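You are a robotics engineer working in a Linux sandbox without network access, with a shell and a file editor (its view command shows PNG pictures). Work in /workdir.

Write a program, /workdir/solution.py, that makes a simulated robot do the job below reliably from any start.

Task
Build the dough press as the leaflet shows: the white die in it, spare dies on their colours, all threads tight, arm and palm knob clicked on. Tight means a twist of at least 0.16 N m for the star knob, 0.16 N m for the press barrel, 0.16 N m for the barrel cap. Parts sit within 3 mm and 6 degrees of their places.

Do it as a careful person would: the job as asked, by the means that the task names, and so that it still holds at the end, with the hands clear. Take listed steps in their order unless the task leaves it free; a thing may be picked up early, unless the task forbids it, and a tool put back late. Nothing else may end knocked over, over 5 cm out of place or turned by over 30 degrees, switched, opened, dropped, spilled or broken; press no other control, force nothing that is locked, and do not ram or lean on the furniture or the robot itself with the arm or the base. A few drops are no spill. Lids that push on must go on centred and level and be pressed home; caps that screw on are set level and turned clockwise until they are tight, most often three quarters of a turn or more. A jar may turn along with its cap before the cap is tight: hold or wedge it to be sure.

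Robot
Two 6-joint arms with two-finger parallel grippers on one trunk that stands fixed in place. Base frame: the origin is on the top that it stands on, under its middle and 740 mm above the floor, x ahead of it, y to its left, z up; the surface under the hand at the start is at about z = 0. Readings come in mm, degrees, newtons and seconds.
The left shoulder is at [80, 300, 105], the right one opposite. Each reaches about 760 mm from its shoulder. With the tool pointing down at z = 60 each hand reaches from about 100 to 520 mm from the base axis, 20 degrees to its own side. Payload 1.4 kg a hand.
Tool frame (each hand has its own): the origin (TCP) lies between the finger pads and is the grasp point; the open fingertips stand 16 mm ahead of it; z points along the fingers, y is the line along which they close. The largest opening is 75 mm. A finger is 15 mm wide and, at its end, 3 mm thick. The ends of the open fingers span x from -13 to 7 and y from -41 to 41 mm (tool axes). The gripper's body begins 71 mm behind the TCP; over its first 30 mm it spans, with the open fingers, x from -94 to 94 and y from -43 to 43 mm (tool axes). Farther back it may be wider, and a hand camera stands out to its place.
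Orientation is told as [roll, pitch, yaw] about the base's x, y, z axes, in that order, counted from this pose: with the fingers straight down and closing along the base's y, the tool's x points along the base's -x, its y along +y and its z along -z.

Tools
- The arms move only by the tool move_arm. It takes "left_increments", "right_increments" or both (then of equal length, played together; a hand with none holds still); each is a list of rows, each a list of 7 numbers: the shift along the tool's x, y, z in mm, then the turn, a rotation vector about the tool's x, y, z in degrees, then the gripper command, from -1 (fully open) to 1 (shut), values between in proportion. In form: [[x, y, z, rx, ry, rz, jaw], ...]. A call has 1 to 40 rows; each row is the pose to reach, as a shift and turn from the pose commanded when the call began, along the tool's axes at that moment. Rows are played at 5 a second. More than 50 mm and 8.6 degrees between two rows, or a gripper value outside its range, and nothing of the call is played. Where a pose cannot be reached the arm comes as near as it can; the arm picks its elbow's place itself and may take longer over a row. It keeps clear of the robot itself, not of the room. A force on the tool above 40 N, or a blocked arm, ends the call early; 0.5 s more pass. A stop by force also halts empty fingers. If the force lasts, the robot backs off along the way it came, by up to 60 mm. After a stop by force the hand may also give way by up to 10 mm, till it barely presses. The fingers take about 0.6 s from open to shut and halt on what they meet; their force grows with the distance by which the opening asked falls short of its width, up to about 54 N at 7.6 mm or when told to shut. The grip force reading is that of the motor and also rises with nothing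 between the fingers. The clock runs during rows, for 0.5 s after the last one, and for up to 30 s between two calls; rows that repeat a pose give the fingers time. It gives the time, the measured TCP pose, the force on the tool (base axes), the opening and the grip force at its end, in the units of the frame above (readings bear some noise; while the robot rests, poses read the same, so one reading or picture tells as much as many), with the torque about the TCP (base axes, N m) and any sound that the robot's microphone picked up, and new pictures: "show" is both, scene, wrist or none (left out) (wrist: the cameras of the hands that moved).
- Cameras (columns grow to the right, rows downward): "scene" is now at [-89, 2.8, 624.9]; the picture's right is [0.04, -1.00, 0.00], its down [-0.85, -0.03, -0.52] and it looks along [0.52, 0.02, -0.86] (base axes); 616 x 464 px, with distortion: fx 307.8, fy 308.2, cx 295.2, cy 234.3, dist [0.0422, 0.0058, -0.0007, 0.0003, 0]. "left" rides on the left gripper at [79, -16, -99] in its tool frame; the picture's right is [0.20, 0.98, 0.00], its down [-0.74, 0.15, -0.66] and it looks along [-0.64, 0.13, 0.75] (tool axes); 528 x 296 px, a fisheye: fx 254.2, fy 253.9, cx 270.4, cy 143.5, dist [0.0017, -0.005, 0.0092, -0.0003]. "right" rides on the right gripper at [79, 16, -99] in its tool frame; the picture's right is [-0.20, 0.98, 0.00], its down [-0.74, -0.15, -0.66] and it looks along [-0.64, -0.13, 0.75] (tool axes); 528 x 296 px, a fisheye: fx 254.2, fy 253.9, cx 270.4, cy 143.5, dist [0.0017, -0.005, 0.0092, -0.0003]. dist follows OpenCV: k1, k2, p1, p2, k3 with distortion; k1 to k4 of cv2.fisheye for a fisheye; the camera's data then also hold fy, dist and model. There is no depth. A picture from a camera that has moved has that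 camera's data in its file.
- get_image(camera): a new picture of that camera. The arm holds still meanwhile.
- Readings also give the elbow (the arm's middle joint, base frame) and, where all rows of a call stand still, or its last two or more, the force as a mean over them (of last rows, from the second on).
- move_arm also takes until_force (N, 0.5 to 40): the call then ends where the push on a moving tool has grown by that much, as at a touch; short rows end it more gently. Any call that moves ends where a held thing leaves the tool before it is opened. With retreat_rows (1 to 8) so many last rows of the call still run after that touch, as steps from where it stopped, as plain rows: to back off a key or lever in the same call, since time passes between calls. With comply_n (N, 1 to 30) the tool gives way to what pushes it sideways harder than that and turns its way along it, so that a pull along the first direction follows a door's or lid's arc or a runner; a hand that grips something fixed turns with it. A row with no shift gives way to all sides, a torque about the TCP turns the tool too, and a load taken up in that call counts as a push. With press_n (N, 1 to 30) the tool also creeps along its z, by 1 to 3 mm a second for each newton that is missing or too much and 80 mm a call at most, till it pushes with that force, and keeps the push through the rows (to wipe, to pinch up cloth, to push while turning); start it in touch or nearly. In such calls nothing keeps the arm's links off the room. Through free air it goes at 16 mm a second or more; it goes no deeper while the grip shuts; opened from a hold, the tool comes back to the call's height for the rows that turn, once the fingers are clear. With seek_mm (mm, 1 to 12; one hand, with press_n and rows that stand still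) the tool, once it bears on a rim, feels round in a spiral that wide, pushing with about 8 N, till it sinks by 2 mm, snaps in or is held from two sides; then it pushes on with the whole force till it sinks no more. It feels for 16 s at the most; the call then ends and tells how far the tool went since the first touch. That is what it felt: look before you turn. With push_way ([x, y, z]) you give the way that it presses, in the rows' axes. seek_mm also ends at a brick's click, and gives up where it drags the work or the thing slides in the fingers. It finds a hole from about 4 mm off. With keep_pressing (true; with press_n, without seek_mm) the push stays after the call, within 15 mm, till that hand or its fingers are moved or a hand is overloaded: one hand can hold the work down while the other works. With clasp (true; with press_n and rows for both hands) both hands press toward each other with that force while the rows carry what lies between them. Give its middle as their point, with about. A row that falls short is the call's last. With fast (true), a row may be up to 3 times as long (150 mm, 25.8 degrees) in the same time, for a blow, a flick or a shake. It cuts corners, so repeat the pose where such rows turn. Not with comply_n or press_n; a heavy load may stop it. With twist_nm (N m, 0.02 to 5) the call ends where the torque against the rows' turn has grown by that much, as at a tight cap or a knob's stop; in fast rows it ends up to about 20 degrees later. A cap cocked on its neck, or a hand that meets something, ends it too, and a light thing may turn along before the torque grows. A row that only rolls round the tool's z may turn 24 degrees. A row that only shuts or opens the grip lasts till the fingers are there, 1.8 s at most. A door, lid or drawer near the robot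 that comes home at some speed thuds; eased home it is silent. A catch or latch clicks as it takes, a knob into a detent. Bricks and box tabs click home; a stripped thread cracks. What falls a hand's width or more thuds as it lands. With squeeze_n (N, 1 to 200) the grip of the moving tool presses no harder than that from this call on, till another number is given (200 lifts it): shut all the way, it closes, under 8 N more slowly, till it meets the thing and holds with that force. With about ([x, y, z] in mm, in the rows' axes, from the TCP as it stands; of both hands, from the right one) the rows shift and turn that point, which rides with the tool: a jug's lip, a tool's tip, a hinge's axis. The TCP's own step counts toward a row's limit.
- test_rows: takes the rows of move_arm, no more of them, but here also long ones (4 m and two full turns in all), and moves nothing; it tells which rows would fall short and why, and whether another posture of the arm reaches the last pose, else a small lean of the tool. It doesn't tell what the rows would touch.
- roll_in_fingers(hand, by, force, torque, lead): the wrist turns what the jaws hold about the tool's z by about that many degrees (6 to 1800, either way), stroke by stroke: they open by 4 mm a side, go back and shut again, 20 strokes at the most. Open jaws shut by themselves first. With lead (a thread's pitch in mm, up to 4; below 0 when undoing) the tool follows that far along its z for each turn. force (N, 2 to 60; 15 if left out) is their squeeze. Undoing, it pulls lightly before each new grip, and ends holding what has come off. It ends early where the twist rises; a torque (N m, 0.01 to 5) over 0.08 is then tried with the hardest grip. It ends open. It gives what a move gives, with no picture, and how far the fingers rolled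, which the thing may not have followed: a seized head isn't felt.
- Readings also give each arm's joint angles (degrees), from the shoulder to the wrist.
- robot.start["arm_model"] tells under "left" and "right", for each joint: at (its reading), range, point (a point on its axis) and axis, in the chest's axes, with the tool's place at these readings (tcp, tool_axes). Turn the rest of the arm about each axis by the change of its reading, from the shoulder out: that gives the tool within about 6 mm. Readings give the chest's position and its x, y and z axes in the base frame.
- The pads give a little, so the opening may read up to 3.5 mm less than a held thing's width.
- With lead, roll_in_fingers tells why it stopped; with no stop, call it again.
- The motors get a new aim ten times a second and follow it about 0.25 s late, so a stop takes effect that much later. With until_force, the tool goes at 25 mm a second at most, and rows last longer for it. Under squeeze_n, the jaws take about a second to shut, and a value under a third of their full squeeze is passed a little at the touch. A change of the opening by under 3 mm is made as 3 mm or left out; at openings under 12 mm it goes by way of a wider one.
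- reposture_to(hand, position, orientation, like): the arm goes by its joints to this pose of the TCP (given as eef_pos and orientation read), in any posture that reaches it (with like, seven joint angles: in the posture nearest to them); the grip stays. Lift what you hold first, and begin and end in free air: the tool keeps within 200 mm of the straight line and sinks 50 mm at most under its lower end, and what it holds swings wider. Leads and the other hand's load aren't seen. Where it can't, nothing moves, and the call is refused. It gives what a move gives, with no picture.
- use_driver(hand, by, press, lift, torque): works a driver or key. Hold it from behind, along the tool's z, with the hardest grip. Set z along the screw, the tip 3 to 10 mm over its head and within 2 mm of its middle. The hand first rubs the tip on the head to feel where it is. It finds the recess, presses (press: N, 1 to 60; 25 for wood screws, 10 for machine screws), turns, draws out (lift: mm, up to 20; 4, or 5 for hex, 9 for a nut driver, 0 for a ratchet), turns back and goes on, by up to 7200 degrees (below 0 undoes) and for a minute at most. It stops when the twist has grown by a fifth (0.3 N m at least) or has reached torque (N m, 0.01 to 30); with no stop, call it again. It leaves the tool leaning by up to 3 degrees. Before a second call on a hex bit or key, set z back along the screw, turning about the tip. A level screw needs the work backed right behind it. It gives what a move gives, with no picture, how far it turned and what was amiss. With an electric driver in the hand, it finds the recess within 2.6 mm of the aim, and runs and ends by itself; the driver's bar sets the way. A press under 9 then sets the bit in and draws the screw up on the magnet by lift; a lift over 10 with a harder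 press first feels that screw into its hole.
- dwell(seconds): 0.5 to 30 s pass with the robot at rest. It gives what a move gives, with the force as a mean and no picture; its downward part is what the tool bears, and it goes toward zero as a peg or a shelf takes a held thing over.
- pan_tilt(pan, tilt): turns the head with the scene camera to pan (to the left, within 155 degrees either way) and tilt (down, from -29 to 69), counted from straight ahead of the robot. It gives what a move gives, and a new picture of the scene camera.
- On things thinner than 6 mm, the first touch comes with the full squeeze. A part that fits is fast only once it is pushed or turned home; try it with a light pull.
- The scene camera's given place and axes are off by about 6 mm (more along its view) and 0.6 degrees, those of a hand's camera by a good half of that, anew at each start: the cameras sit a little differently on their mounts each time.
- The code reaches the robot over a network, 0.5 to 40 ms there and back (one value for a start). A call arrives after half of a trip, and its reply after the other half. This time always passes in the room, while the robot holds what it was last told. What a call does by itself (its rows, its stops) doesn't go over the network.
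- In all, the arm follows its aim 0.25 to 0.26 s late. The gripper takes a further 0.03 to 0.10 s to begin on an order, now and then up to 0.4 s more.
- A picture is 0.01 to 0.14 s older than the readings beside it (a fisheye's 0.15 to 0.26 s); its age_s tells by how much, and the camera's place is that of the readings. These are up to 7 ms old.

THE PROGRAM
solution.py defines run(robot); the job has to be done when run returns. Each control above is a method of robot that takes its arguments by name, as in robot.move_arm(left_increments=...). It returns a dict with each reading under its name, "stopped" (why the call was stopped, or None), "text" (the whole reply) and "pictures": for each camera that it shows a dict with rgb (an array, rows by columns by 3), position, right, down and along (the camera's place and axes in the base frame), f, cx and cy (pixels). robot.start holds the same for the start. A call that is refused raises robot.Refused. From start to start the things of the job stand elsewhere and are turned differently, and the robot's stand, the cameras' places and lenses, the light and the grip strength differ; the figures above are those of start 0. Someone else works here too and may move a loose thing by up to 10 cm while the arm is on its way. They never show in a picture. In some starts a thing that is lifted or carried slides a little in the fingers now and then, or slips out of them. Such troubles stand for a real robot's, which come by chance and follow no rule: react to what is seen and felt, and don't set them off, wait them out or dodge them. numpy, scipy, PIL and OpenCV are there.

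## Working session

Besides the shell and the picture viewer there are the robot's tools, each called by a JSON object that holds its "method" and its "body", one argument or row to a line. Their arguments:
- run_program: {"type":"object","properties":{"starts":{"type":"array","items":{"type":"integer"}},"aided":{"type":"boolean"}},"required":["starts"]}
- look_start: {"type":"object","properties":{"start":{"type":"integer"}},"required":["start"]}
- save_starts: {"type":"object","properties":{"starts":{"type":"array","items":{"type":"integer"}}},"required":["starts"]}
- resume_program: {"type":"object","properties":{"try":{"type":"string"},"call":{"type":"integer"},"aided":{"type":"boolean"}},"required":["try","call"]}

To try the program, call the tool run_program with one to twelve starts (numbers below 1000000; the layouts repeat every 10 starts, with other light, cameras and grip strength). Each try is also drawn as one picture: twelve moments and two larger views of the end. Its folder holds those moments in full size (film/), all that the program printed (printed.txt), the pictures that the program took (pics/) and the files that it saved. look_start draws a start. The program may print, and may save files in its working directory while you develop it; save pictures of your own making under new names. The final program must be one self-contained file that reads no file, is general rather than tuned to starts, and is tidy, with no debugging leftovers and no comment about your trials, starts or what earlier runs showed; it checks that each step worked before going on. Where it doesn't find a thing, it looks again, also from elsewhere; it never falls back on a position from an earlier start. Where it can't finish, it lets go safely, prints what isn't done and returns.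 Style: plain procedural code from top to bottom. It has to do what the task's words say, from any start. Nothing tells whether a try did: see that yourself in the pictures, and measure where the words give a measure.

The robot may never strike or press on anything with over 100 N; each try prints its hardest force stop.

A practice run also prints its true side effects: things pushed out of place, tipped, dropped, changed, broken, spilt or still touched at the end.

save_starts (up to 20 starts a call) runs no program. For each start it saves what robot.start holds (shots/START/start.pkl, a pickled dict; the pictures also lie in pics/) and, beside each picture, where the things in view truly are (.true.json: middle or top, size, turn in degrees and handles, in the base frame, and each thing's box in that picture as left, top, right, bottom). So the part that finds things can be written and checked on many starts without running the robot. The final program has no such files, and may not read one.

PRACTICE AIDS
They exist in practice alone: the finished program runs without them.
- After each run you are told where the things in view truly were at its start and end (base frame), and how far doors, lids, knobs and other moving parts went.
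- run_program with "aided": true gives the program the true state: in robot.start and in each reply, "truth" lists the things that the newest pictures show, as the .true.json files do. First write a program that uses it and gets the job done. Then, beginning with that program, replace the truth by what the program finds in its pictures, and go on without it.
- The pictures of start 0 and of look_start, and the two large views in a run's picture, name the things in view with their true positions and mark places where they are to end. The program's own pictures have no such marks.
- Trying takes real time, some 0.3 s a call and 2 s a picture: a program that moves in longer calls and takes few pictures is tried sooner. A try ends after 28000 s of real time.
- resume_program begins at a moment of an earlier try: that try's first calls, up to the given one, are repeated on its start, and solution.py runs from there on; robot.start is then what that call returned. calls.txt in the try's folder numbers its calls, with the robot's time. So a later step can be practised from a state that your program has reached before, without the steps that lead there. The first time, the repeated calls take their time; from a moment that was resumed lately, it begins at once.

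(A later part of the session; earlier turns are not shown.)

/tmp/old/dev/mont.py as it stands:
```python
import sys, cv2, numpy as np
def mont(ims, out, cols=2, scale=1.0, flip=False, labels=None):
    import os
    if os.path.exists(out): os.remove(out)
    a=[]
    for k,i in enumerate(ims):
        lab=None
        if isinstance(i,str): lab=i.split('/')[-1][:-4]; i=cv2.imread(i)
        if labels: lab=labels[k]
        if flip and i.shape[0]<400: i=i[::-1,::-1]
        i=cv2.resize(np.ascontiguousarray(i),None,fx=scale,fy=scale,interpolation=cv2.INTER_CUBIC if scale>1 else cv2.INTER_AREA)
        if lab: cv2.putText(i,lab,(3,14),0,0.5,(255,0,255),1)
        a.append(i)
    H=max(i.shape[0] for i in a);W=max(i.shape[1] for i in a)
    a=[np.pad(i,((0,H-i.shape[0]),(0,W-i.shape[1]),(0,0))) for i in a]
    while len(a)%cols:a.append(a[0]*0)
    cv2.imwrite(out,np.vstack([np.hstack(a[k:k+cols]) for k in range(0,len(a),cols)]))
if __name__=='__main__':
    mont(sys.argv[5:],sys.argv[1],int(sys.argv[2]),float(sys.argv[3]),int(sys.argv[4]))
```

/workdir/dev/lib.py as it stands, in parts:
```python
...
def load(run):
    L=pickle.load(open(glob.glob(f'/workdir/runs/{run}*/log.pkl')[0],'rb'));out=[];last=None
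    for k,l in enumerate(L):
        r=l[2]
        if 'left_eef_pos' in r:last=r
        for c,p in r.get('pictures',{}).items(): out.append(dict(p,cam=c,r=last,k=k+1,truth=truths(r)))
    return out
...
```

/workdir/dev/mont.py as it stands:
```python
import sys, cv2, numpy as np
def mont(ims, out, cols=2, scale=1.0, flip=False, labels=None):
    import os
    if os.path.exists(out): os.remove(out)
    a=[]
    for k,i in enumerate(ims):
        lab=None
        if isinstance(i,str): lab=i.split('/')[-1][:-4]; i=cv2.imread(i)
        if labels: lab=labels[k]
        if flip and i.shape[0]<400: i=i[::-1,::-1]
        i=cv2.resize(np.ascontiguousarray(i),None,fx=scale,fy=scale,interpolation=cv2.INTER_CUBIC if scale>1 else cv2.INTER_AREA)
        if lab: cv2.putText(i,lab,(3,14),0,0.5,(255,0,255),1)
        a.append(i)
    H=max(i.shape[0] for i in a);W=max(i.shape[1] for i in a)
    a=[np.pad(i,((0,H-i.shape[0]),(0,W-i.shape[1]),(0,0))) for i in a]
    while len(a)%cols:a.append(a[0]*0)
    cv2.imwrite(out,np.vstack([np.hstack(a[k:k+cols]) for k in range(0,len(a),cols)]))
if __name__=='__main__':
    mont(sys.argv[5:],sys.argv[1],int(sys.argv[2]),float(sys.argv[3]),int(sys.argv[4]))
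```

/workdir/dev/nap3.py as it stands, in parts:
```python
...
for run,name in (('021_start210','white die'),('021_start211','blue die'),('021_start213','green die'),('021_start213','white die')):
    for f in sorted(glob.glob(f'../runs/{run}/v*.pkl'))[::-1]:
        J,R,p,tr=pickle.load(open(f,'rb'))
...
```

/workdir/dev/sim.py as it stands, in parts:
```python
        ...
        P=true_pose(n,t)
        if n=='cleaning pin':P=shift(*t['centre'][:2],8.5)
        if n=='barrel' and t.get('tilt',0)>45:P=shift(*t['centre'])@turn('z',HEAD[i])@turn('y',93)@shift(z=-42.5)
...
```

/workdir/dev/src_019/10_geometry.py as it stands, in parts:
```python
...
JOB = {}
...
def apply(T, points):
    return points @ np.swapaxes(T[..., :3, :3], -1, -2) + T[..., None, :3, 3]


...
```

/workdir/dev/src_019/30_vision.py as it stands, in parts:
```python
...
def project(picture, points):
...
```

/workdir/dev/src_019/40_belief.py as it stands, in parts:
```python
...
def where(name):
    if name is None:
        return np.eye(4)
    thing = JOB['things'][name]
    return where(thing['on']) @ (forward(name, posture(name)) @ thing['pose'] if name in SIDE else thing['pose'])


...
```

```bash
cd /workdir; cat src/80_run.py dev/hooks.py dev/f1.py dev/build.py; ls dev runs
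```

```text
# ---------------------------------------------------------------- the job

def engaged(name):
    """Whether a part is past the last rim on its way, and only has to be made fast."""
    parent, _, rims, fastening = STEPS[name]
    return fastening != 'laid' and JOB['things'][name]['on'] == parent and norm(offset(name)[:2]) < 3 and offset(name)[2] < rims[-1][0] - 1


def take_hold_again(name):
    """Grips a part on its seat; returns the hand and the part's turn."""
    costs = {hand: seating_costs(hand, name, column(name, 'pose')) + (2 * column(name, 'cost') + column(name, 'seating'))[:, None]
             for hand in SIDE}
    hand = min(SIDE, key=lambda hand: costs[hand].min())
    style, k = np.unravel_index(costs[hand].argmin(), costs[hand].shape)
    heading = turns_of(name, 10)[k]
    JOB['things'][name]['pose'] = STEPS[name][1] @ turn('z', heading) @ shift(z=offset(name)[2])
    if costs[hand].min() >= BARRED or not grasp(name, hand, GRIPS[name][style]):
        raise RuntimeError('cannot take hold of the %s again' % name)
    return hand, heading


def seated(name):
    T, allowed = inv(seat_of(name)) @ where(name), 2.4 + 0.3 * JOB['tries']
    return max(norm(T[:2, 3]), abs(T[2, 3]), lean(T) / 1.4) < allowed


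def check_seat(name, hand):
    """Makes sure that a part that was let go sits in its place; in doubt it is looked at from elsewhere."""
    parent, seat = STEPS[name][:2]
    seen = study(name, SIDE)
    if not seen or not seated(name):
        doubt(name, spread(1, 2))
        watch(hand, middle_of(name), [name, parent], other_hand(hand) + ' camera')
        if not study(name, [hand, other_hand(hand), 'scene']):
            find_anew([name], look('scene'))
    if not seated(name):
        raise RuntimeError('the %s is not in its place' % name)
    T = inv(seat_of(name)) @ where(name)
    believe(name, seat @ turn('z', angle(T[1, 0], T[0, 0])), spread(0.4, (0.4, 0.4, 0.7)), parent)


def fit_part(name):
    _, _, rims, fastening = STEPS[name]
    if engaged(name):
        hand, heading = take_hold_again(name)
    else:
        hand = bring(name)
        heading = line_up(name, hand)
        for rim, sink in rims:
            feel_in(name, hand, heading, rim, sink)
    FASTEN[fastening](name, hand, heading)
    check_seat(name, hand)
    JOB['done'].append(name)


def withdraw(hand):
    """Gets a hand clear of the work: a held part goes straight up, empty fingers open and go straight back."""
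    load = load_of(hand)
    if abs(posture(hand) - PARKED).max() < 8:
        return
    if JOB[hand]['adrift']:
        anchor(hand)
    relax(hand)
    if load:
        over = offset(load[0])
        draw_back(hand, shift(z=max(10, hover(load[0]) - over[2]) if norm(over[:2]) < 15 else 10) @ where(hand), 2)
    else:
        set_jaws(hand, min(75, JOB['reading'][hand + '_opening'] + 18))
        if room(hand, posture(hand), JOB[hand]['opening']) < 20:
            draw_back(hand, where(hand) @ shift(z=-45), 2)
    park(hand)


def attempt(action, *arguments):
    """Carries out an action; tells whether it went well."""
    try:
        action(*arguments)
    except (RuntimeError, ValueError, JOB['robot'].Refused) as trouble:
        print('trouble:', trouble)
        return False
    return True


def persist(action, *arguments):
    """Tries an action several times, with the hands withdrawn and the table looked over in between."""
    for tries in range(5):
        JOB['tries'] = tries
        if attempt(action, *arguments):
            JOB['tries'] = 0
            return True
        for hand in 2 * sorted(SIDE, key=lambda hand: bool(load_of(hand))):
            attempt(withdraw, hand)
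            forget_bends(hand, 0.07)
        attempt(survey)
        for hand in SIDE:
            if load_of(hand) and tries:
                attempt(put_aside, hand)
    return False


def run(robot):
    JOB.update(robot=robot, reading=robot.start)
    start_belief()
    for hand in SIDE:
        spot(hand, take_in(hand, robot.start['pictures'][hand]))
    picture = take_in('scene', robot.start['pictures']['scene'])
    for names in (FIXTURES[:1], FIXTURES):
        scan(picture, names)
    going = persist(survey) and all(persist(calibrate, hand) for hand in ('right', 'left'))
    for _ in range(len(STEPS) + 5):
        review(look('scene'))
        to_do = [name for name in STEPS if name not in JOB['done']]
        if not going or not to_do:
            break
        going = persist(fit_part, to_do[0])
    for hand in SIDE:
        if load_of(hand):
            attempt(put_aside, hand)
        attempt(park, hand)
    print('not done: ' + ', '.join(to_do) if to_do else 'the dough press is built')

# ================= DEV ONLY
import pickle, time, traceback, os
np.set_printoptions(precision=1,suppress=True,linewidth=220)
DEV={'n':0,'log':open('log.txt','w'),'pics':[],'t0':time.time(),'truth':{},'k':0}
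TRUE={'dough press stand':'stand','dough press leaflet':'leaflet','die board':'left board','press parts board':'right board','steel drip cup':'drip cup','press plunger':'plunger','press barrel':'barrel',**{c+' press die':c+' die' for c in('red','yellow','green','blue','white')}}
def log(*a):
    print('[%d %.0fs]'%(DEV['n'],JOB['reading']['time']),*a,file=DEV['log']);DEV['log'].flush()
def say(*a): log(*a);print('[%d]'%DEV['n'],*a)
def true_pose(n,t):
    R=turn('z',t['yaw']+(90 if n=='leaflet' else 0));c=t['centre']
    if n in('stand','leaflet','left board','right board'): return shift(c[0],c[1],0)@R
    return shift(*c)@R@shift(-53.5*(n=='press arm'),0,-t['size'][2]/2)
def brief(T): return '(%.1f %.1f %.1f | %.1f %.1f yaw %.1f)'%(*T[:3,3],np.degrees(T[0,2]),np.degrees(T[1,2]),angle(T[1,0],T[0,0]))
_act=act
def act(control,**k):
    DEV['n']+=1
    r=_act(control,**k)
    for t in r.get('truth') or []: DEV['truth'][TRUE.get(t['name'],t['name'])]=dict(t,n=DEV['n'])
    extra=[l for l in r['text'].split('\n') if not l.startswith(('time:','left_','right_','chest','head pan','left joints','right joints')) and l.strip()]
    if control!='get_image':
        h=k.get('hand') or ('left' if 'left_increments' in k else 'right')
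        o={a:(np.round(b,2).tolist() if a in('push_way','about') else b) for a,b in k.items() if 'increments' not in a and a not in('hand','position','orientation')}
        log('  ',control[:4],h[0],len(k.get(h+'_increments',[])),o or '',where(h)[:3,3],'e',JOB[h]['motors'].round(0),'F',r[h+'_wrist_force'],r[h+'_wrist_torque'],'op',r[h+'_opening'],' / '.join(extra)[:400])
    return r
_take_in=take_in
def take_in(camera,picture):
    p=_take_in(camera,picture);p['fits']=[];p['n']=DEV['n'];flush_pics();DEV['pics'].append(p)
    pickle.dump(({k:v for k,v in JOB.items() if k!='robot' and k!='reading'},{k:v for k,v in JOB['reading'].items() if k!='pictures'},{k:p[k] for k in p if k not in('smooth','channels','level','ridges','fits','maps')},DEV['truth']),open('v%03d.pkl'%DEV['n'],'wb'))
    return p
def flush_pics():
    for p in DEV['pics']:
        im=cv2.resize(np.ascontiguousarray(p['rgb'][...,::-1]),None,fx=2,fy=2,interpolation=cv2.INTER_CUBIC)
        for f in p['fits']:
            for u,g in zip(f['pixels'],f['hits']):
                x,y=np.round((u+.5)*2-.5).astype(int)
                if 0<=x<im.shape[1]-1 and 0<=y<im.shape[0]-1: im[y:y+2,x:x+2]=(0,255,0) if g>.4 else (255,0,255)
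        cv2.imwrite('v%03d.jpg'%p['n'],im[::-1,::-1] if p['model']=='fisheye' else im)
    DEV['pics']=[]
_match=match
def match(name,picture,*a,**k):
    f=_match(name,picture,*a,**k);DEV['last']=f
    if f: picture.setdefault('fits',[]).append(f)
    return f
_spot=spot
def spot(name,picture,*a,**k):
    before=relative(name,picture['camera'])[0];r=_spot(name,picture,*a,**k);f=DEV['last']
    d=untwist(inv(before)@relative(name,picture['camera'])[0]);t=DEV['truth'].get(name);e=''
    if t and t['n']==picture.get('n'):
        c=apply(where(name),np.array([[53.5*(name=='press arm'),0,t['size'][2]/2]]))[0];e='err %s tilt %.0f/%s'%(c-t['centre'],lean(where(name)),t.get('tilt',0))
    log('spot',name,picture['camera'][:5],r,'m %.2f n %d s %.1f'%(f['match'],f['amount'],f['strain']) if f else '','d',d,e)
    return r
def snapshot(tag):
    pickle.dump({k:v for k,v in JOB.items() if k!='robot' and k!='reading'},open('snap%03d.pkl'%DEV['n'],'wb'));log('SNAP',tag)
def guarded(f):
    def run(robot):
        try: f(robot)
        except Exception: say(traceback.format_exc()[-900:])
        flush_pics();pickle.dump(DEV.get('steers'),open('steers.pkl','wb'));say('real %.0f s, sim %.0f s, cpu %.0f s'%(time.time()-DEV['t0'],JOB['reading']['time'],time.process_time()))
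    return run
_glide=glide
def glide(hand,T,*a,**k):
    r=_glide(hand,T,*a,**k);l=load_of(hand)
    if l and norm(offset(l[0])[:2])<12:
        S=seat_of(l[0]);w=inv(S)@T@l[1]
        log('      want',w[:3,3],'got',offset(l[0]),'tilt',np.degrees((inv(S)@where(l[0]))[:2,2]),'f',np.array(k.get('force',0)),'lead',JOB[hand]['command']-JOB[hand]['motors'])
    return r
def seen(name): 
    t=DEV['truth'].get(name,{});return '%s c=%s yaw %s tilt %s (call %s)'%(name,t.get('centre'),t.get('yaw'),t.get('tilt'),t.get('n'))
_swing=swing
def swing(name,h,grip,hs,*c,**k):
    A=seat_of(name);r=_swing(name,h,grip,hs,*c,**k);a,b=hs
    w=inv(A@turn('z',b))@where(h)@inv(grip)
    if b<a: log('      swing %.0f short %.1f'%(b-a,angle(w[1,0],w[0,0])),w[:3,3],'h %.1f'%c[0][1],'tq',r[h+'_wrist_torque'],'grip',r[h+'_grip_force'],'STOP' if r['stopped'] else '')
    return r
_study=study
def study(name,cameras):
    r=_study(name,cameras);T=inv(seat_of(name))@where(name);c=relative(name,STEPS[name][0])[2]
    log('  == STUDY',name,offset(name),'tilt',np.degrees(T[:2,2]),'sd',np.sqrt(np.diag(c))[:3].round(2).tolist(),seen(name));return r
_steer=steer
def steer(hand,way,rest=2,force=(0,0,0),**k):
    a=JOB[hand];m0=a['motors'].copy();sag=a['sag'].copy();r=_steer(hand,way,rest,force,**k);l=load_of(hand)
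    DEV.setdefault('steers',[]).append(dict(n=DEV['n'],hand=hand,way=np.array(way),m0=m0,m=a['motors'],c=a['command'],push=a['push'],sag=sag,rest=rest,force=np.array(force),load=l,u=lead_for(hand,posture(hand),(0,0,1))-lead_for(hand,posture(hand),0),q=posture(hand)))
    return r
def traced(name,show=lambda r:''):
    f=globals()[name]
    def g(*a,**k):
        w=[x if isinstance(x,(str,float,int)) else '.' for x in a];log('>>',name,*w)
        if name=='fit_part': snapshot(a[0])
        r=f(*a,**k);log('<<',name,*w,show(r));return r
    globals()[name]=g
for _n in ('survey','calibrate','fold_napkin','fit_part','withdraw','put_aside','set_down','take_hold_again','check_seat','feel_in','let_go'): traced(_n)
traced('grasp',str);traced('line_up',str);traced('watch',str)
traced('plan',lambda r:(r[0],round(angle(np.hypot(r[1]['pose'][0,2],r[1]['pose'][1,2]),-r[1]['pose'][2,2])),r[1]['width'],None if r[2] is None else brief(r[2])))
_scan=scan
def scan(picture,names):
    was=[n for n in names if lost(n)];_scan(picture,names);picture['fits']=[f for f in picture.get('fits',[]) if f['match']>.5]
    def err(n):
        t=DEV['truth'].get(n);return (apply(where(n),np.array([[53.5*(n=='press arm'),0,t['size'][2]/2]]))[0]-t['centre'])[:2].round().tolist() if t else middle_of(n)
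    if was: log('SCAN',picture['camera'],{n:None if lost(n) else err(n) for n in was})
def attempt(action,*a):
    try: action(*a)
    except (RuntimeError,ValueError,JOB['robot'].Refused) as e:
        say('TROUBLE',a,str(e)[:300]);DEV['troubles']=DEV.get('troubles',0)+1
        if DEV['troubles']>DEV.get('most',99): raise Exception('too many troubles')
        return False
    return True
DEV['most']=5
run=guarded(run)
"""build.py final | build.py exp.py [snapshot.pkl]"""
import glob,sys,base64,zlib,pickle
s=''.join(open(f).read() for f in sorted(glob.glob('/workdir/src/*.py'))).rstrip()+'\n'
if sys.argv[1]!='final':
    s+=open('/workdir/dev/hooks.py').read()
    if len(sys.argv)>2:
        b=base64.b64encode(zlib.compress(open(sys.argv[2],'rb').read())).decode()
        s+=f"import base64,zlib\ndef restore(robot):\n    JOB.update(pickle.loads(zlib.decompress(base64.b64decode('{b}'))),robot=robot,reading=robot.start);DEV['n']={int(sys.argv[2][-7:-4])}\n"
    s+=open(sys.argv[1]).read()
open('/workdir/solution.py','w').write(s);compile(s,'solution.py','exec');print(len(s.split('\n')),'lines')
dev:
an3.py
an3_005_start15.pkl
an3_005_start3.pkl
an4.py
base.py
build.py
c1.py
c2.py
c3.py
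c4.py
c5.py
crop.py
data.py
ds.py
e1.py
e2.py
e3.py
e4.py
ed.py
f1.py
geo1.py
geo2.py
geo3.py
geo4.py
geo5.py
hb.py
hooks.py
lib.py
mont.py
nap.py
nap2.py
nap3.py
parts.py
s1.py
s2.py
s3.py
s4.py
sim.py
src_019
stand_fit.pkl
t1.py
t10.py
t11.py
t12.py
t13.py
t14.py
t15.py
t16.py
t2.py
t3.py
t4.py
t5.py
t6.py
t7.py
t8.py
t9.py
vis.py
x1.py
x2.py
x3.py
x4.py
x5.py
x6.py
zm.py
zn.py
zoom.py

runs:
002_start1
003_start3
004_start3
005_start15
005_start3
006_start20
007_start21
007_start22
007_start23
007_start24
007_start25
008_start26
008_start27
008_start28
008_start29
009_start10
010_start10
010_start11
010_start13
010_start17
011_start11
012_start11
013_start11
014_start11
015_start11
016_start11
017_start34
017_start36
019_start200
019_start201
019_start202
019_start203
020_start0
021_start210
021_start211
021_start213
021_start214
022_start220
022_start221
022_start223
022_start224
```

```bash
cd /workdir; cat dev/lib.py dev/ed.py dev/t8.py dev/x6.py; grep -n -B6 -A8 "TROUBLE" runs/022_start223/log.txt | cut -c1-260 | head -40; grep -n -B5 -A2 "TROUBLE" runs/021_start210/log.txt | cut -c1-260 | head -24; ls runs/022_start223/*.jpg | tail -40 | xargs -n1 basename | tr '\n' ' '
```

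```text
import glob,pickle,sys,time,json,os
for _f in sorted(glob.glob('/workdir/src/*.py')): exec(compile(open(_f).read(),_f,'exec'))
from mont import mont
np.set_printoptions(precision=2,suppress=True,linewidth=200)
TRUE={'dough press stand':'stand','dough press leaflet':'leaflet','die board':'left board','press parts board':'right board','steel drip cup':'drip cup','press plunger':'plunger','press barrel':'barrel',**{c+' press die':c+' die' for c in('red','yellow','green','blue','white')}}
def truths(r): return {TRUE.get(t['name'],t['name']):t for t in r.get('truth',[])}
def true_pose(n,t):
    R=turn('z',t['yaw']+(90 if n=='leaflet' else 0));c=t['centre']
    if n in('stand','leaflet','left board','right board'): return shift(c[0],c[1],0)@R
    return shift(*c)@R@shift(-53.5*(n=='press arm'),0,-t['size'][2]/2)
def load(run):
    L=pickle.load(open(glob.glob(f'/workdir/runs/{run}*/log.pkl')[0],'rb'));out=[];last=None
    for k,l in enumerate(L):
        r=l[2]
        if 'left_eef_pos' in r:last=r
        for c,p in r.get('pictures',{}).items(): out.append(dict(p,cam=c,r=last,k=k+1,truth=truths(r)))
    return out
def draw(pic,fits,k=2,flip=True):
    im=cv2.resize(np.ascontiguousarray(pic['rgb'][...,::-1]),None,fx=k,fy=k,interpolation=cv2.INTER_CUBIC)
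    for f in filter(None,fits):
        for u,g in zip(f['pixels'],f['hits']):
            x,y=np.round((u+.5)*k-.5).astype(int)
            if x>=0 and y>=0: im[max(y-(k>2),0):y+1,max(x-(k>2),0):x+1]=(0,255,0) if g>.4 else (255,0,255)
    return im[::-1,::-1].copy() if pic['model']=='fisheye' and flip else im
def crop(pic,f,out=200,k=4,pad=8):
    im=draw(pic,[f],k,False);u=(f['pixels']+.5)*k;c=(u.max(0)+u.min(0))/2;w=int((u.max(0)-u.min(0)).max()+2*pad*k)
    im=cv2.resize(cv2.getRectSubPix(im,(w,w),tuple(map(float,c))),(out,out),interpolation=cv2.INTER_AREA)
    return im[::-1,::-1].copy() if pic['model']=='fisheye' else im
SURVEY=['006_start20']+[f'007_start2{k}' for k in range(1,6)]+[f'008_start2{k}' for k in range(6,10)]
def layout_truth(i):
    T={}
    for p in load(SURVEY[i]):
        for n,t in p['truth'].items(): T[n]=t
    return T
def sub(p,a,b,n=1):
    p='/workdir/src/'+p;s=open(p).read();assert s.count(a)>=1,(p,a);assert n==0 or s.count(a)==n,(p,a,s.count(a));open(p,'w').write(s.replace(a,b))
from ds import *
SV,ST,LTS=pickle.load(open('/tmp/ds.pkl','rb'))
def fake(i):
    f='/tmp/fake%d.pkl'%i
    if not os.path.exists(f):
        for j,(s,c,st,r,p,Tp) in enumerate([d for d in SV if d[1]=='scene'][2*i:2*i+2]):
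            if j==0: setup(r,st)
            pic=take_in(c,p);look_over(pic)
            if j==0: chart(pic)
        pickle.dump(JOB,open(f,'wb'))
    JOB.clear();JOB.update(pickle.load(open(f,'rb')))
    for h in SIDE: JOB[h]['motors']=JOB[h]['command']=PARKED.copy()
    for n,c in ((('green die',(521,532)),) if i==4 else (('white die',(553,441)),('palm knob',(149,-313))) if i==6 else ()): believe(n,shift(*c),spread(1,1))
def dry():
    out=[]
    for n in STEPS:
        s=n.replace(' die','').replace('barrel cap','cap').replace('cleaning ','').replace('drip ','').replace('press ','').replace(' knob','')+':'
        for k in range(3):
            try: h,g,pl=plan(n)
            except RuntimeError as e: s+='FAIL';break
            G=g['pose'];s+='%s%d'%(h[0].upper(),round(angle(np.hypot(G[0,2],G[1,2]),-G[2,2])*np.sign(G[2,0])*-1))+'r'*(g['width']==66)+'/%.0f'%handling_costs(h,n,where(n),G[None],30)[0]+'N'*int(cloth_risk(n,where(n)@G)>7)
            if pl is None: s+='/%.0f'%seating_costs(h,n,G[None]).min();break
            s+='>';believe(n,pl,spread(1,1))
        believe(n,STEPS[n][1],spread(1,1),STEPS[n][0]);out.append(s)
    return ' '.join(out)
if __name__=='__main__':
  for i in map(int,sys.argv[1]):
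    fake(i);t=time.time()
    if len(sys.argv)>2: JOB['things']['stand']['pose']=shift(*eval(sys.argv[2])[:2])@where('stand')@turn('z',eval(sys.argv[2])[2])
    print(i,dry(),'%.0fs'%(time.time()-t),flush=True)
import re
def gap2(hand,q,op=30):
    a,ra=arm_balls(hand,q,op);b,rb=arm_balls(other_hand(hand),JOB[other_hand(hand)]['motors'],75)
    return (norm(a[...,:,None,:]-b,axis=-1)-ra[:,None]-rb)
@guarded
def run(robot):
    JOB.update(robot=robot, reading=robot.start)
    start_belief()
    picture = take_in('scene', robot.start['pictures']['scene'])
    for names in (FIXTURES[:1], FIXTURES): scan(picture, names)
    survey()
    rng=np.random.default_rng(0);out=[]
    JOB['left']['opening']=30.
    for qr,ql in ((PARKED,(60,10,80,30,90,0)),((45,-30,120,26,90,0),(10,-10,95,35,90,0)),((20,0,85,50,70,40),(25,-10,95,35,90,0))):
        park('left');travel('right',np.array(qr,float));travel('left',np.array(ql,float))
        T0=forward('left',JOB['left']['command']);n=0
        for _ in range(30000):
            q=np.array([rng.uniform(20,110),rng.uniform(-30,60),rng.uniform(40,145),rng.uniform(-10,80),rng.uniform(45,135),rng.uniform(-100,100)])
            g=gap2('left',q).min()
            if not -25<g<-5: continue
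            P=T0@twist(np.linspace(0,1,200)[1:,None]*untwist(inv(T0)@forward('left',q)))
            Q=inverse('left',P)
            if slack('left',Q).min()<3 or P[:,2,3].min()<30: continue
            G=gap2('left',Q);gs=G.min((1,2));k0=np.argmax(gs<75)
            idx=np.unique(np.linspace(max(k0,1),198,38).astype(int))
            rows=np.c_[untwist(inv(T0)@P[idx]),np.full(len(idx),.2)]
            try: r=robot.test_rows(left_increments=rows.tolist())
            except robot.Refused as e: log('refused',str(e)[:200]);continue
            t=r['text'];out.append((qr,JOB['right']['motors'],Q[idx],t));n+=1
            if n<3: log(t)
            if n>=45: break
    pickle.dump(out,open('out.pkl','wb'))
988-[496 935s]    move l 4 {'fast': False} [ 223.1 -158.8   97.8] e [69. 20. 94. 23. 84. -0.] F [-2.4, 7.4, -0.5] [0.1, 0.04, -0.15] op 55.1 
989-[497 936s]    move l 1 {'fast': False, 'squeeze_n': 200} [ 222.2 -159.7   97.9] e [70. 20. 94. 23. 84. -0.] F [-1.3, 6.8, -0.4] [0.07, 0.01, -0.12] op 8.8 
990-[497 936s] << grasp plunger left . True
991-[498 937s]    move l 5 {'fast': False} [ 223.3 -162.4  121.9] e [69. 20. 89. 28. 84. -0.] F [0.5, 1.1, -5.5] [-0.11, -0.08, -0.01] op 8.8 
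992-[498 937s] >> line_up plunger left
993-[499 941s]    move l 13 {'fast': True} [306.3 -74.6 251.4] e [56.  9. 75. 48. 86. -3.] F [0.1, -0.6, -0.6] [0.0, -0.02, 0.01] op 0.0 stopped in row 6 (left hand): the held thing left the tool; the commanded pose is now the measured one
994:[499 941s] TROUBLE ('plunger',) the plunger slipped out of the fingers
995-[499 941s] >> withdraw left
996-[500 941s]    repo l 0  [303.7 -76.9 251.1] e [56.  9. 75. 48. 86. -3.] F [0.1, -0.3, -0.1] [0.06, 0.02, -0.05] op 0.0 
997-[501 942s]    move l 1 {'fast': False} [303.3 -77.5 250.8] e [56.  9. 75. 48. 85. -3.] F [-3.2, 4.7, -4.4] [-0.05, 0.03, -0.03] op 0.0 
998-[502 943s]    move l 1 {'fast': False, 'squeeze_n': 200} [303.8 -76.9 251. ] e [56.  9. 75. 48. 86. -3.] F [-2.0, 3.8, -4.3] [-0.02, 0.06, 0.02] op 18.0 
999-[503 945s]    move l 8 {'fast': False} [291.  -52.6 278.7] e [56.  6. 73. 54. 85. -3.] F [0.1, -1.2, -4.7] [-0.06, -0.06, 0.05] op 18.0 
1000-[504 948s]    move l 10 {'fast': True} [338.6 301.1 524.4] e [ -0. -36.  94.  16.  88.   3.] F [-0.1, -1.1, 4.5] [0.15, 0.08, -0.06] op 18.0 
1001-[504 948s] << withdraw left 
1002-[504 948s] >> withdraw right
--
1060-[522 997s] spot stand scene True m 0.85 n 381 s 0.5 d [-0.1  0.   0.1  0.   0.   0. ] err [-0.4  4.5  0.5] tilt 0/0
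1061-[522 997s] SCAN scene camera {'plunger': None}
1062-[523 1000s]    pan_ r 0 {'pan': 10.177251377648346, 'tilt': 57.0} [ 336.1 -294.9  526.5] e [  0. -37.  95.  16.  91.   1.] F [0.1, 0.8, -2.9] [-0.07, 0.12, 0.03] op 72.4 
1063-[523 1000s] spot stand scene True m 0.83 n 382 s 0.1 d [ 0. -0.  0.  0. -0. -0.] err [-0.4  4.5  0.5] tilt 0/0
1064-[523 1000s] SCAN scene camera {'plunger': None}
1065-[523 1000s] << survey 
1066:[523 1000s] TROUBLE ('plunger',) the plunger is not to be found
1067-[523 1000s] >> withdraw left
1068-[523 1000s] << withdraw left 
1069-[523 1000s] >> withdraw right
1070-[523 1000s] << withdraw right 
1071-[523 1000s] >> withdraw left
1072-[523 1000s] << withdraw left 
1073-[523 1000s] >> withdraw right
1074-[523 1000s] << withdraw right 
--
1112-[535 1038s] << watch left . . True
1113-[536 1038s] spot stand left  True m 0.80 n 310 s 1.3 d [ 0.5 -0.6  0.5 -0.1 -0.  -0.1] err [-0.3  4.5  0.5] tilt 0/0
1114-[536 1038s] SCAN left camera {'plunger': None}
1115-[537 1042s]    move l 12 {'fast': True} [344.1 301.8 516.8] e [ -0. -36.  94.  16.  88.   3.] F [0.1, -2.4, 4.3] [-0.09, 0.1, 0.06] op 75.1 
1116-[537 1042s] >> watch right . .
1117-[537 1042s] << watch right . . False
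1118:[537 1042s] TROUBLE ('plunger',) the plunger is not to be found
1119-[537 1042s] >> withdraw left
417-[177 282s]    move l 1 {'fast': False, 'squeeze_n': 200} [324.6 -95.5  26.5] e [ 52.  27.  99.  18.  70. -26.] F [-3.3, 4.7, 0.5] [0.0, 0.06, -0.04] op 31.5 
418-[177 282s] << grasp press arm left . True
419-[178 284s]    move l 5 {'fast': False} [325.4 -95.7  48.9] e [ 51.  26.  95.  24.  70. -26.] F [-0.1, 1.7, -5.9] [-0.05, -0.06, -0.11] op 31.5 
420-[178 284s] >> line_up press arm left
421-[179 287s]    move l 13 {'fast': False} [386.4   5.5 134.2] e [ 36.  11.  98.  33.  65. -38.] F [0.4, 0.2, 1.0] [0.01, 0.01, 0.03] op 0.0 stopped in row 5 (left hand): the held thing left the tool; the commanded pose is now the measured one
422:[179 287s] TROUBLE ('press arm',) the press arm slipped out of the fingers
423-[179 287s] >> withdraw left
424-[180 288s]    repo l 0  [385.4   3.4 134.3] e [ 36.  11.  98.  33.  65. -38.] F [0.1, 0.3, 0.1] [0.02, 0.0, -0.02] op 0.0 
--
795-[409 670s] >> fit_part white die
796-[409 670s] SNAP white die
797-[409 670s] >> plan white die
798-[409 670s] << plan white die ('left', 10, 46, None)
799-[409 670s] >> fold_napkin .
800:[409 670s] TROUBLE ('white die',) found no way to lay back the napkin
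801-[409 670s] >> withdraw left
802-[410 674s]    move l 1 {'fast': False} [254.1 230.7 141.1] e [-12. -21. 126.  76.  37. -89.] F [-0.8, -3.7, -1.9] [0.02, -0.03, 0.03] op 75.0 
--
822-[418 691s] >> fit_part white die
823-[418 691s] SNAP white die
824-[418 691s] >> plan white die
825-[418 691s] << plan white die ('left', 10, 46, None)
826-[418 691s] >> fold_napkin .
827:[418 691s] TROUBLE ('white die',) found no way to lay back the napkin
v510.jpg v511.jpg v512.jpg v514.jpg v517.jpg v519.jpg v521.jpg v522.jpg v523.jpg v524.jpg v525.jpg v526.jpg v527.jpg v528.jpg v529.jpg v531.jpg v534.jpg v536.jpg v538.jpg v539.jpg v540.jpg v541.jpg v542.jpg v543.jpg v545.jpg v548.jpg v550.jpg v552.jpg v553.jpg v554.jpg v555.jpg v556.jpg v557.jpg v559.jpg v562.jpg v564.jpg v566.jpg v567.jpg v568.jpg v569.jpg 
```

```bash
cd /workdir/dev; cat > r1.py <<'E'
from lib import *
ims=[]
for run,name,lo in (('022_start223','plunger',505),('022_start220','cleaning pin',150)):
    for f in sorted(glob.glob(f'../runs/{run}/v*.pkl')):
        n=int(f[-7:-4])
        if n<lo: continue
        J,r,p,T=pickle.load(open(f,'rb'));t=T.get(name)
        if not t or t['n']!=n or t.get('tilt',0)<45: continue
        JOB.clear();JOB.update(J);JOB['reading']=r
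        u=project(p,apply(inv(where(p['camera'])),np.array([t['centre']],float)))[0]
        print(run,n,p['camera'],t,u)
        w=90 if p['model']!='fisheye' else 160
        im=cv2.resize(cv2.getRectSubPix(np.ascontiguousarray(p['rgb'][...,::-1]),(w,w),tuple(map(float,u))),(250,250),interpolation=cv2.INTER_CUBIC)
        cv2.putText(im,str(n),(3,15),0,.5,(0,0,255));ims.append(im)
        if sum(1 for i in ims)in(6,12):break
while len(ims)%6: ims.append(ims[0]*0)
cv2.imwrite('/tmp/a.png',np.vstack([np.hstack(ims[k:k+6]) for k in range(0,len(ims),6)]))
E
OMP_NUM_THREADS=1 python3 r1.py | cut -c1-260
```

```text
022_start223 505 scene camera {'name': 'press plunger', 'centre': [177.0, -220.0, 19.0], 'size': [46.0, 46.0, 115.0], 'yaw': 82.0, 'tilt': 104, 'foot_top_z': [-23.0, 61.0], 'n': 505} [447.53 325.62]
022_start223 506 scene camera {'name': 'press plunger', 'centre': [177.0, -220.0, 19.0], 'size': [46.0, 46.0, 115.0], 'yaw': 82.0, 'tilt': 104, 'foot_top_z': [-23.0, 61.0], 'n': 506} [388.11 281.81]
022_start223 508 left camera {'name': 'press plunger', 'centre': [177.0, -220.0, 19.0], 'size': [46.0, 46.0, 115.0], 'yaw': 82.0, 'tilt': 104, 'foot_top_z': [-23.0, 61.0], 'n': 508} [151.48 -49.41]
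022_start223 510 scene camera {'name': 'press plunger', 'centre': [177.0, -220.0, 19.0], 'size': [46.0, 46.0, 115.0], 'yaw': 82.0, 'tilt': 104, 'foot_top_z': [-23.0, 61.0], 'n': 510} [447.49 325.36]
022_start223 511 scene camera {'name': 'press plunger', 'centre': [177.0, -220.0, 19.0], 'size': [46.0, 46.0, 115.0], 'yaw': 82.0, 'tilt': 104, 'foot_top_z': [-23.0, 61.0], 'n': 511} [326.15 242.72]
022_start223 512 scene camera {'name': 'press plunger', 'centre': [177.0, -220.0, 19.0], 'size': [46.0, 46.0, 115.0], 'yaw': 82.0, 'tilt': 104, 'foot_top_z': [-23.0, 61.0], 'n': 512} [409.16 295.95]
022_start220 150 scene camera {'name': 'cleaning pin', 'centre': [363.0, 299.0, 520.0], 'size': [13.0, 13.0, 61.0], 'yaw': 84.0, 'tilt': 93, 'foot_top_z': [509.0, 530.0], 'n': 150} [166.73 -20.65]
022_start220 170 scene camera {'name': 'cleaning pin', 'centre': [365.0, 300.0, 520.0], 'size': [13.0, 13.0, 61.0], 'yaw': 85.0, 'tilt': 93, 'foot_top_z': [509.0, 530.0], 'n': 170} [260.61 -35.58]
022_start220 171 scene camera {'name': 'cleaning pin', 'centre': [365.0, 300.0, 519.0], 'size': [13.0, 13.0, 61.0], 'yaw': 85.0, 'tilt': 93, 'foot_top_z': [509.0, 530.0], 'n': 171} [-335.3   -52.07]
022_start220 172 scene camera {'name': 'cleaning pin', 'centre': [366.0, 300.0, 519.0], 'size': [13.0, 13.0, 61.0], 'yaw': 85.0, 'tilt': 93, 'foot_top_z': [508.0, 529.0], 'n': 172} [167.88 -19.83]
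022_start220 180 left camera {'name': 'cleaning pin', 'centre': [263.0, 302.0, 15.0], 'size': [13.0, 13.0, 61.0], 'yaw': 103.0, 'tilt': 90, 'foot_top_z': [5.0, 24.0], 'n': 180} [274.56  62.95]
022_start220 182 scene camera {'name': 'cleaning pin', 'centre': [263.0, 302.0, 15.0], 'size': [13.0, 13.0, 61.0], 'yaw': 103.0, 'tilt': 90, 'foot_top_z': [5.0, 24.0], 'n': 182} [265.66 216.62]
```

View /tmp/a.png

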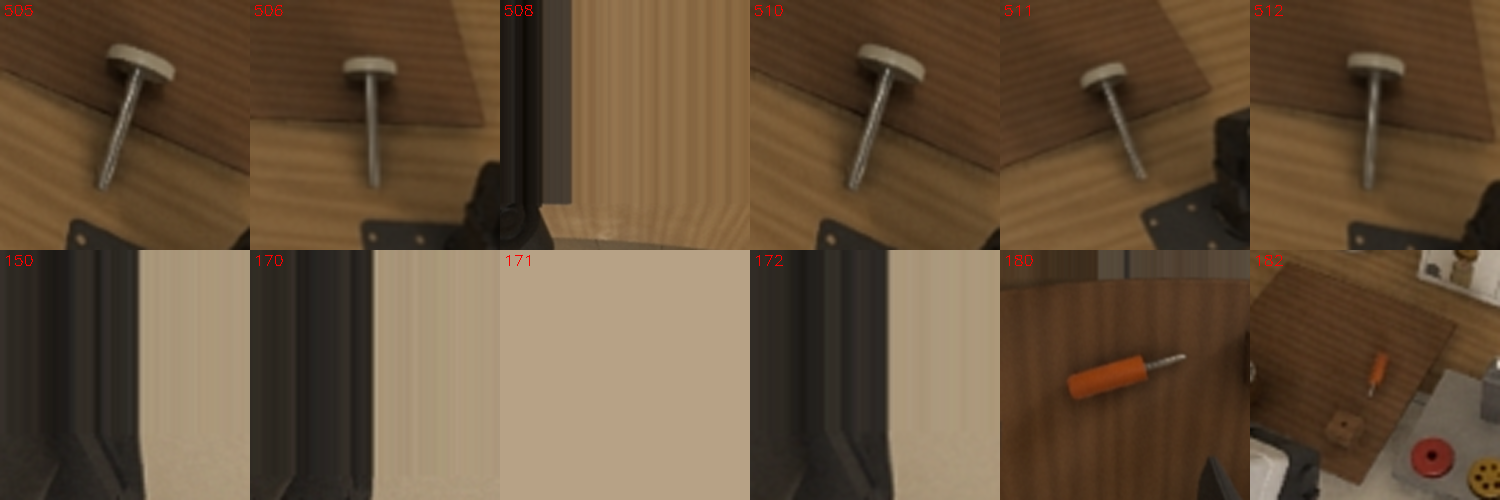

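```bash
cd /workdir; grep -v "^\[.*move\|pan_" runs/020_start0/log.txt | cut -c1-900 | tail -12; cat dev/s4.py | head -30; grep -n "robot's body" runs/022_start221/log.txt | cut -c1-420; head -5 dev/t[4-7].py dev/t9.py dev/t1[0-6].py | cut -c1-200; cat dev/ds.py
```

```text
[3 6s]    repo r 0  [ 397.2 -294.3  123.2] e [ 1. 25. 74. 82. 89.  1.] F [0.2, -0.1, 0.7] [-0.01, -0.02, -0.04] op 74.9 
[5 10s] spot stand scene True m 0.87 n 865 s 3.5 d [ 0.4  0.9 -0.8 -0.1 -0.   0. ] 
[5 10s] SCAN scene camera {'red die': array([359.6, 163.1,   5.8]), 'yellow die': array([258.4, 374.3,  13.8]), 'green die': array([328.7, 484.7,  13.7]), 'blue die': array([370.2, 304.7,  14. ]), 'cleaning pin': array([181.7, 292.9,  39.2]), 'drip cup': array([179.7, 434.3,  25.4]), 'press arm': array([ 330.2, -154.8,   17.9]), 'star knob': array([ 423.2, -311.7,    9.5]), 'white die': array([457.8, 440.4,   5.8]), 'barrel': array([ 242.8, -117.7,   50.5]), 'plunger': array([ 149.7, -260.4,   65.4]), 'barrel cap': array([ 192.1, -409.6,    7.9]), 'palm knob': array([ 168.7, -139.3,   24.9])}
[6 18s] spot stand scene True m 0.87 n 863 s 1.9 d [-0.1  0.2 -0.3 -0.  -0.  -0. ] 
[6 18s] << survey 
[8 23s] left hand would fall short: row 21, 22, 23, 24, 25, 26, 27, 28, 29, 30, 31, 32, 33, 34, 35, 36, 37, 38 (row 21: the arm would meet the other arm; short by 5.0 mm and 1.0 degrees; no clear posture reaches the last pose from here)
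[8 23s] left hand would fall short: row 31, 32, 33, 34, 35, 36, 37, 38 (row 31: the arm would meet the other arm; short by 3.0 mm and 1.0 degrees; no clear posture reaches the last pose from here)
[11 34s] every row is in reach
[11 34s] left hand would fall short: row 38 (row 38: the arm would meet the other arm; short by 7.0 mm and 2.0 degrees; no clear posture reaches the last pose from here; it does with the tool turned by [-13.0, 0.0, -7.0] degrees about the base axes)
[14 43s] every row is in reach
[14 43s] left hand would fall short: row 38 (row 38: the arm would meet the other arm; short by 12.0 mm and 1.0 degrees; no clear posture reaches the last pose from here; it does with the tool turned by [-5.0, -11.0, 9.0] degrees about the base axes)
[14 43s] real 115 s, sim 43 s, cpu 15 s
from lib import *
def parts(hand,q,op):
    c,r=arm_balls(hand,np.array(q,float),op);o=other_hand(hand)
    d={'pole foot':distance(POLE[:1],c)-r,'pole neck':distance(POLE[1:2],c)-r,'pole':distance(POLE[2:],c)-r,'plate':distance(PLATES[hand],c)-r}
    own=norm(c[:,None]-c[None,:6],axis=-1)-r[:6]-r[:,None];own[:LINKS]=99
    d['own']=own.min(1);b=distance(BASES[hand],c)-r;b[:LINKS]=99;d['base']=b;d['plate'][:2]=99
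    print(hand,q,{k:(round(v.min()),int(v.argmin())) for k,v in d.items()},'own link',own.min(0).round())
print(LINKS,BULK)
parts('right',[-68,-25,148,61,58,-99],75);parts('right',[-69,-25,147,62,58,-100],75);parts('right',[71,-31,152,25,66,-27],60)
# all postures reached without complaint
import re
rows=[]
for f in glob.glob('../runs/02[12]_*/log.txt')+glob.glob('../runs/019_*/log.txt'):
    for l in open(f):
        m=re.search(r'move ([lr]) .*e \[([^\]]*)\].* op ([\d.]+)',l)
        if m and 'out of reach' not in l: rows.append(('left' if m[1]=='l' else 'right',np.array(m[2].split(),float),float(m[3]),f[8:20]))
out=[]
for h,q,op,f in rows:
    c,r=arm_balls(h,q,op)
    own=(norm(c[LINKS:,None]-c[None,:4],axis=-1)-r[:4]-r[LINKS:,None]).min()
    out.append(((distance(POLE,c)-r).min(),own,(distance(BASES[h],c[LINKS:])-r[LINKS:]).min(),(distance(PLATES[h],c[LINKS:])-r[LINKS:]).min()))
out=np.array(out)
for k,n in enumerate(('pole','own','base','plate')):
    print(n,[(round(out[i,k]),rows[i][3][-3:]) for i in np.argsort(out[:,k])[:25:2]])
1056:[508 972s]    move r 4 {'fast': False} [ 150.7 -408.1   22.8] e [-68. -25. 148.  61.  58. -99.] F [-2.0, 0.4, 2.9] [-0.01, 0.12, 0.04] op 74.9 right hand out of reach, approached as far as the arm can: row 2 (row 2: the arm would meet the robot's body; short by 5.0 mm and 1.0 degrees)
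1086:[520 995s]    move r 4 {'fast': False} [ 149.2 -407.4   24.9] e [ -69.  -25.  147.   62.   58. -100.] F [-2.2, -1.2, 2.6] [-0.01, 0.09, 0.04] op 74.9 right hand out of reach, approached as far as the arm can: row 1 (row 1: the arm would meet the robot's body; short by 3.0 mm and 0.0 degrees)
1370:[663 1247s]    move r 7 {'fast': False} [ 92.  -76.7  40.4] e [ 71. -31. 152.  25.  66. -27.] F [1.7, -0.6, 3.1] [-0.08, 0.08, 0.09] op 59.7 right hand out of reach, approached as far as the arm can: row 3 (row 3: the arm would meet the robot's body; short by 5.0 mm and 0.0 degrees)
==> dev/t4.py <==
from lib import *
def all_scenes():
    out=[]
    for run in SURVEY:
        P=[p for p in load(run) if p['cam']=='scene'];T={}

==> dev/t5.py <==
from lib import *
ims=[]
for run,at in (('007_start24',(521,532,6)),('007_start25',(514,430,10)),('008_start26',(560,480,6))):
    P=[p for p in load(run) if p['cam']!='right']
    print([(p['k'],[n for n in p['truth'] if n in('white die','green die','drip cup')]) for p in P])

==> dev/t6.py <==
from t4 import *
A=all_scenes()
ims=[]
for i in range(10):
    a=rect(A[2*i][1],12)[...,::-1];b=rect(A[2*i+1][1],12)[...,::-1]

==> dev/t7.py <==
from lib import *
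for run in ('005_start15','005_start3','006_start20'):
    L=pickle.load(open(f'../runs/{run}/log.pkl','rb'));D=[];Tq=[]
    for l in L:
        if len(l)<6 or l[2].get('stopped'):continue

==> dev/t9.py <==
from lib import *
J,R,p,T=pickle.load(open('../runs/013_start11/v173.pkl','rb'))
JOB.update(pickle.load(open('../runs/013_start11/snap173.pkl','rb')));JOB['reading']=R
for n in known_things(): print(n,where(n)[:3,3],lean(where(n)),JOB['things'][n]['on'])
print(JOB['left bound'],JOB['done'])

==> dev/t10.py <==
from t8 import *
for i in (1,2,5):
    fake(i)
    for n in STEPS:
        if n in('plunger','barrel cap','palm knob','barrel'):

==> dev/t11.py <==
from lib import *
J,R,p,T=pickle.load(open('../runs/015_start11/v478.pkl','rb'))
JOB.update(pickle.load(open('../runs/015_start11/snap484.pkl','rb')));JOB['reading']=R
hand='left';point=seat_of('palm knob')[:3,3]+(0,0,14)
def travel(h,q,r): 

==> dev/t12.py <==
from t8 import *
import glob
J=pickle.load(open(sorted(glob.glob('/tmp/dry3/snap*.pkl'))[-1],'rb'));fake(3);print(where('barrel'));r=JOB['reading'];JOB.update(J);JOB['tries']=0
n='barrel';T=where(n);print(T,lt(3)[n])
for m in known_things(): print(m,middle_of(m))

==> dev/t13.py <==
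from t8 import *
for i in range(10):
    fake(i);L=lt(i);B={b:true_pose(b,L[b]) for b in FIXTURES[2:]}
    for n in STEPS:
        if n not in L: continue

==> dev/t14.py <==
from t8 import *
rng=np.random.default_rng(1)
for i in map(int,sys.argv[1]):
  for n in sys.argv[2:]:
    fake(i)

==> dev/t15.py <==
from lib import *
def gaps(ql,qr,n=3):
    a,ra=arm_balls('left',np.array(ql,float),44);b,rb=arm_balls('right',np.array(qr,float),75)
    d=norm(a[:,None]-b[None],axis=-1)-ra[:,None]-rb[None]
    for k in np.argsort(d.ravel())[:n]: i,j=np.unravel_index(k,d.shape);print('  ',i,j,round(d[i,j]),a[i].round(),b[j].round())

==> dev/t16.py <==
from lib import *
def over(f,k=3,box=None):
    J,R,P,T=pickle.load(open(f,'rb'));JOB.update(J);JOB['reading']=R
    im=cv2.resize(np.ascontiguousarray(P['rgb'][...,::-1]),None,fx=k,fy=k,interpolation=cv2.INTER_CUBIC);im=(255*(im/255.)**.55).astype(np.uint8);E=inv(where(P['camera']))
    for h,col in (('left',(0,255,0)),('right',(255,0,255))):
from lib import *
HEAD={1:-123,2:-170,3:-46,4:73,5:12,6:79,7:45,8:-66,9:120}
def setup(r,start):
    JOB.clear();JOB.update(reading=start);start_belief();JOB['reading']=r
    for h in SIDE: JOB[h]['motors']=JOB[h]['command']=JOB[h]['seen at']=inverse(h,read_pose(h)) if abs(inverse(h,read_pose(h))-np.delete(r[h+'_joint angles'],2)).max()<5 else np.array(np.delete(r[h+'_joint angles'],2))
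def tpose(i,n,t):
    P=true_pose(n,t)
    if n=='cleaning pin':P=shift(*t['centre'][:2],8.5)
    if n=='barrel' and t.get('tilt',0)>45:P=shift(*t['centre'])@turn('z',HEAD[i])@turn('y',93)@shift(z=-42.5)
    return P
LT={}
def lt(i):
    if i not in LT:
        T=layout_truth(i);T.update(truths({'truth':json.load(open(f'../shots/{i}/pics/000_scene.true.json'))['things']}));LT[i]=T
    return LT[i]
def starts():
    for s in [*range(20),*range(100,120)]:
        r=pickle.load(open(f'../shots/{s}/start.pkl','rb'))
        for c in ('scene','left','right'):
            yield s,c,r,r,r['pictures'][c],truths({'truth':json.load(open(f'../shots/{s}/pics/000_{c}.true.json'))['things']})
def surveys():
    for i,run in enumerate(SURVEY):
        st=pickle.load(open(f'../shots/{i}/start.pkl','rb'))
        for p in load(run):
            if p['cam']!='scene':
                st={'pictures':{h:p for h in SIDE},**{k:v for k,v in p['r'].items() if k!='pictures'}}
                o='left' if p['cam']=='right' else 'right'
                for k in('_eef_pos','_orientation'): st[o+k]=st[p['cam']+k]
            else: st=pickle.load(open(f'../shots/{i}/start.pkl','rb'))
            yield 20+i,p['cam'],st,p['r'],{k:v for k,v in p.items() if k not in('r','truth')},p['truth']
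```

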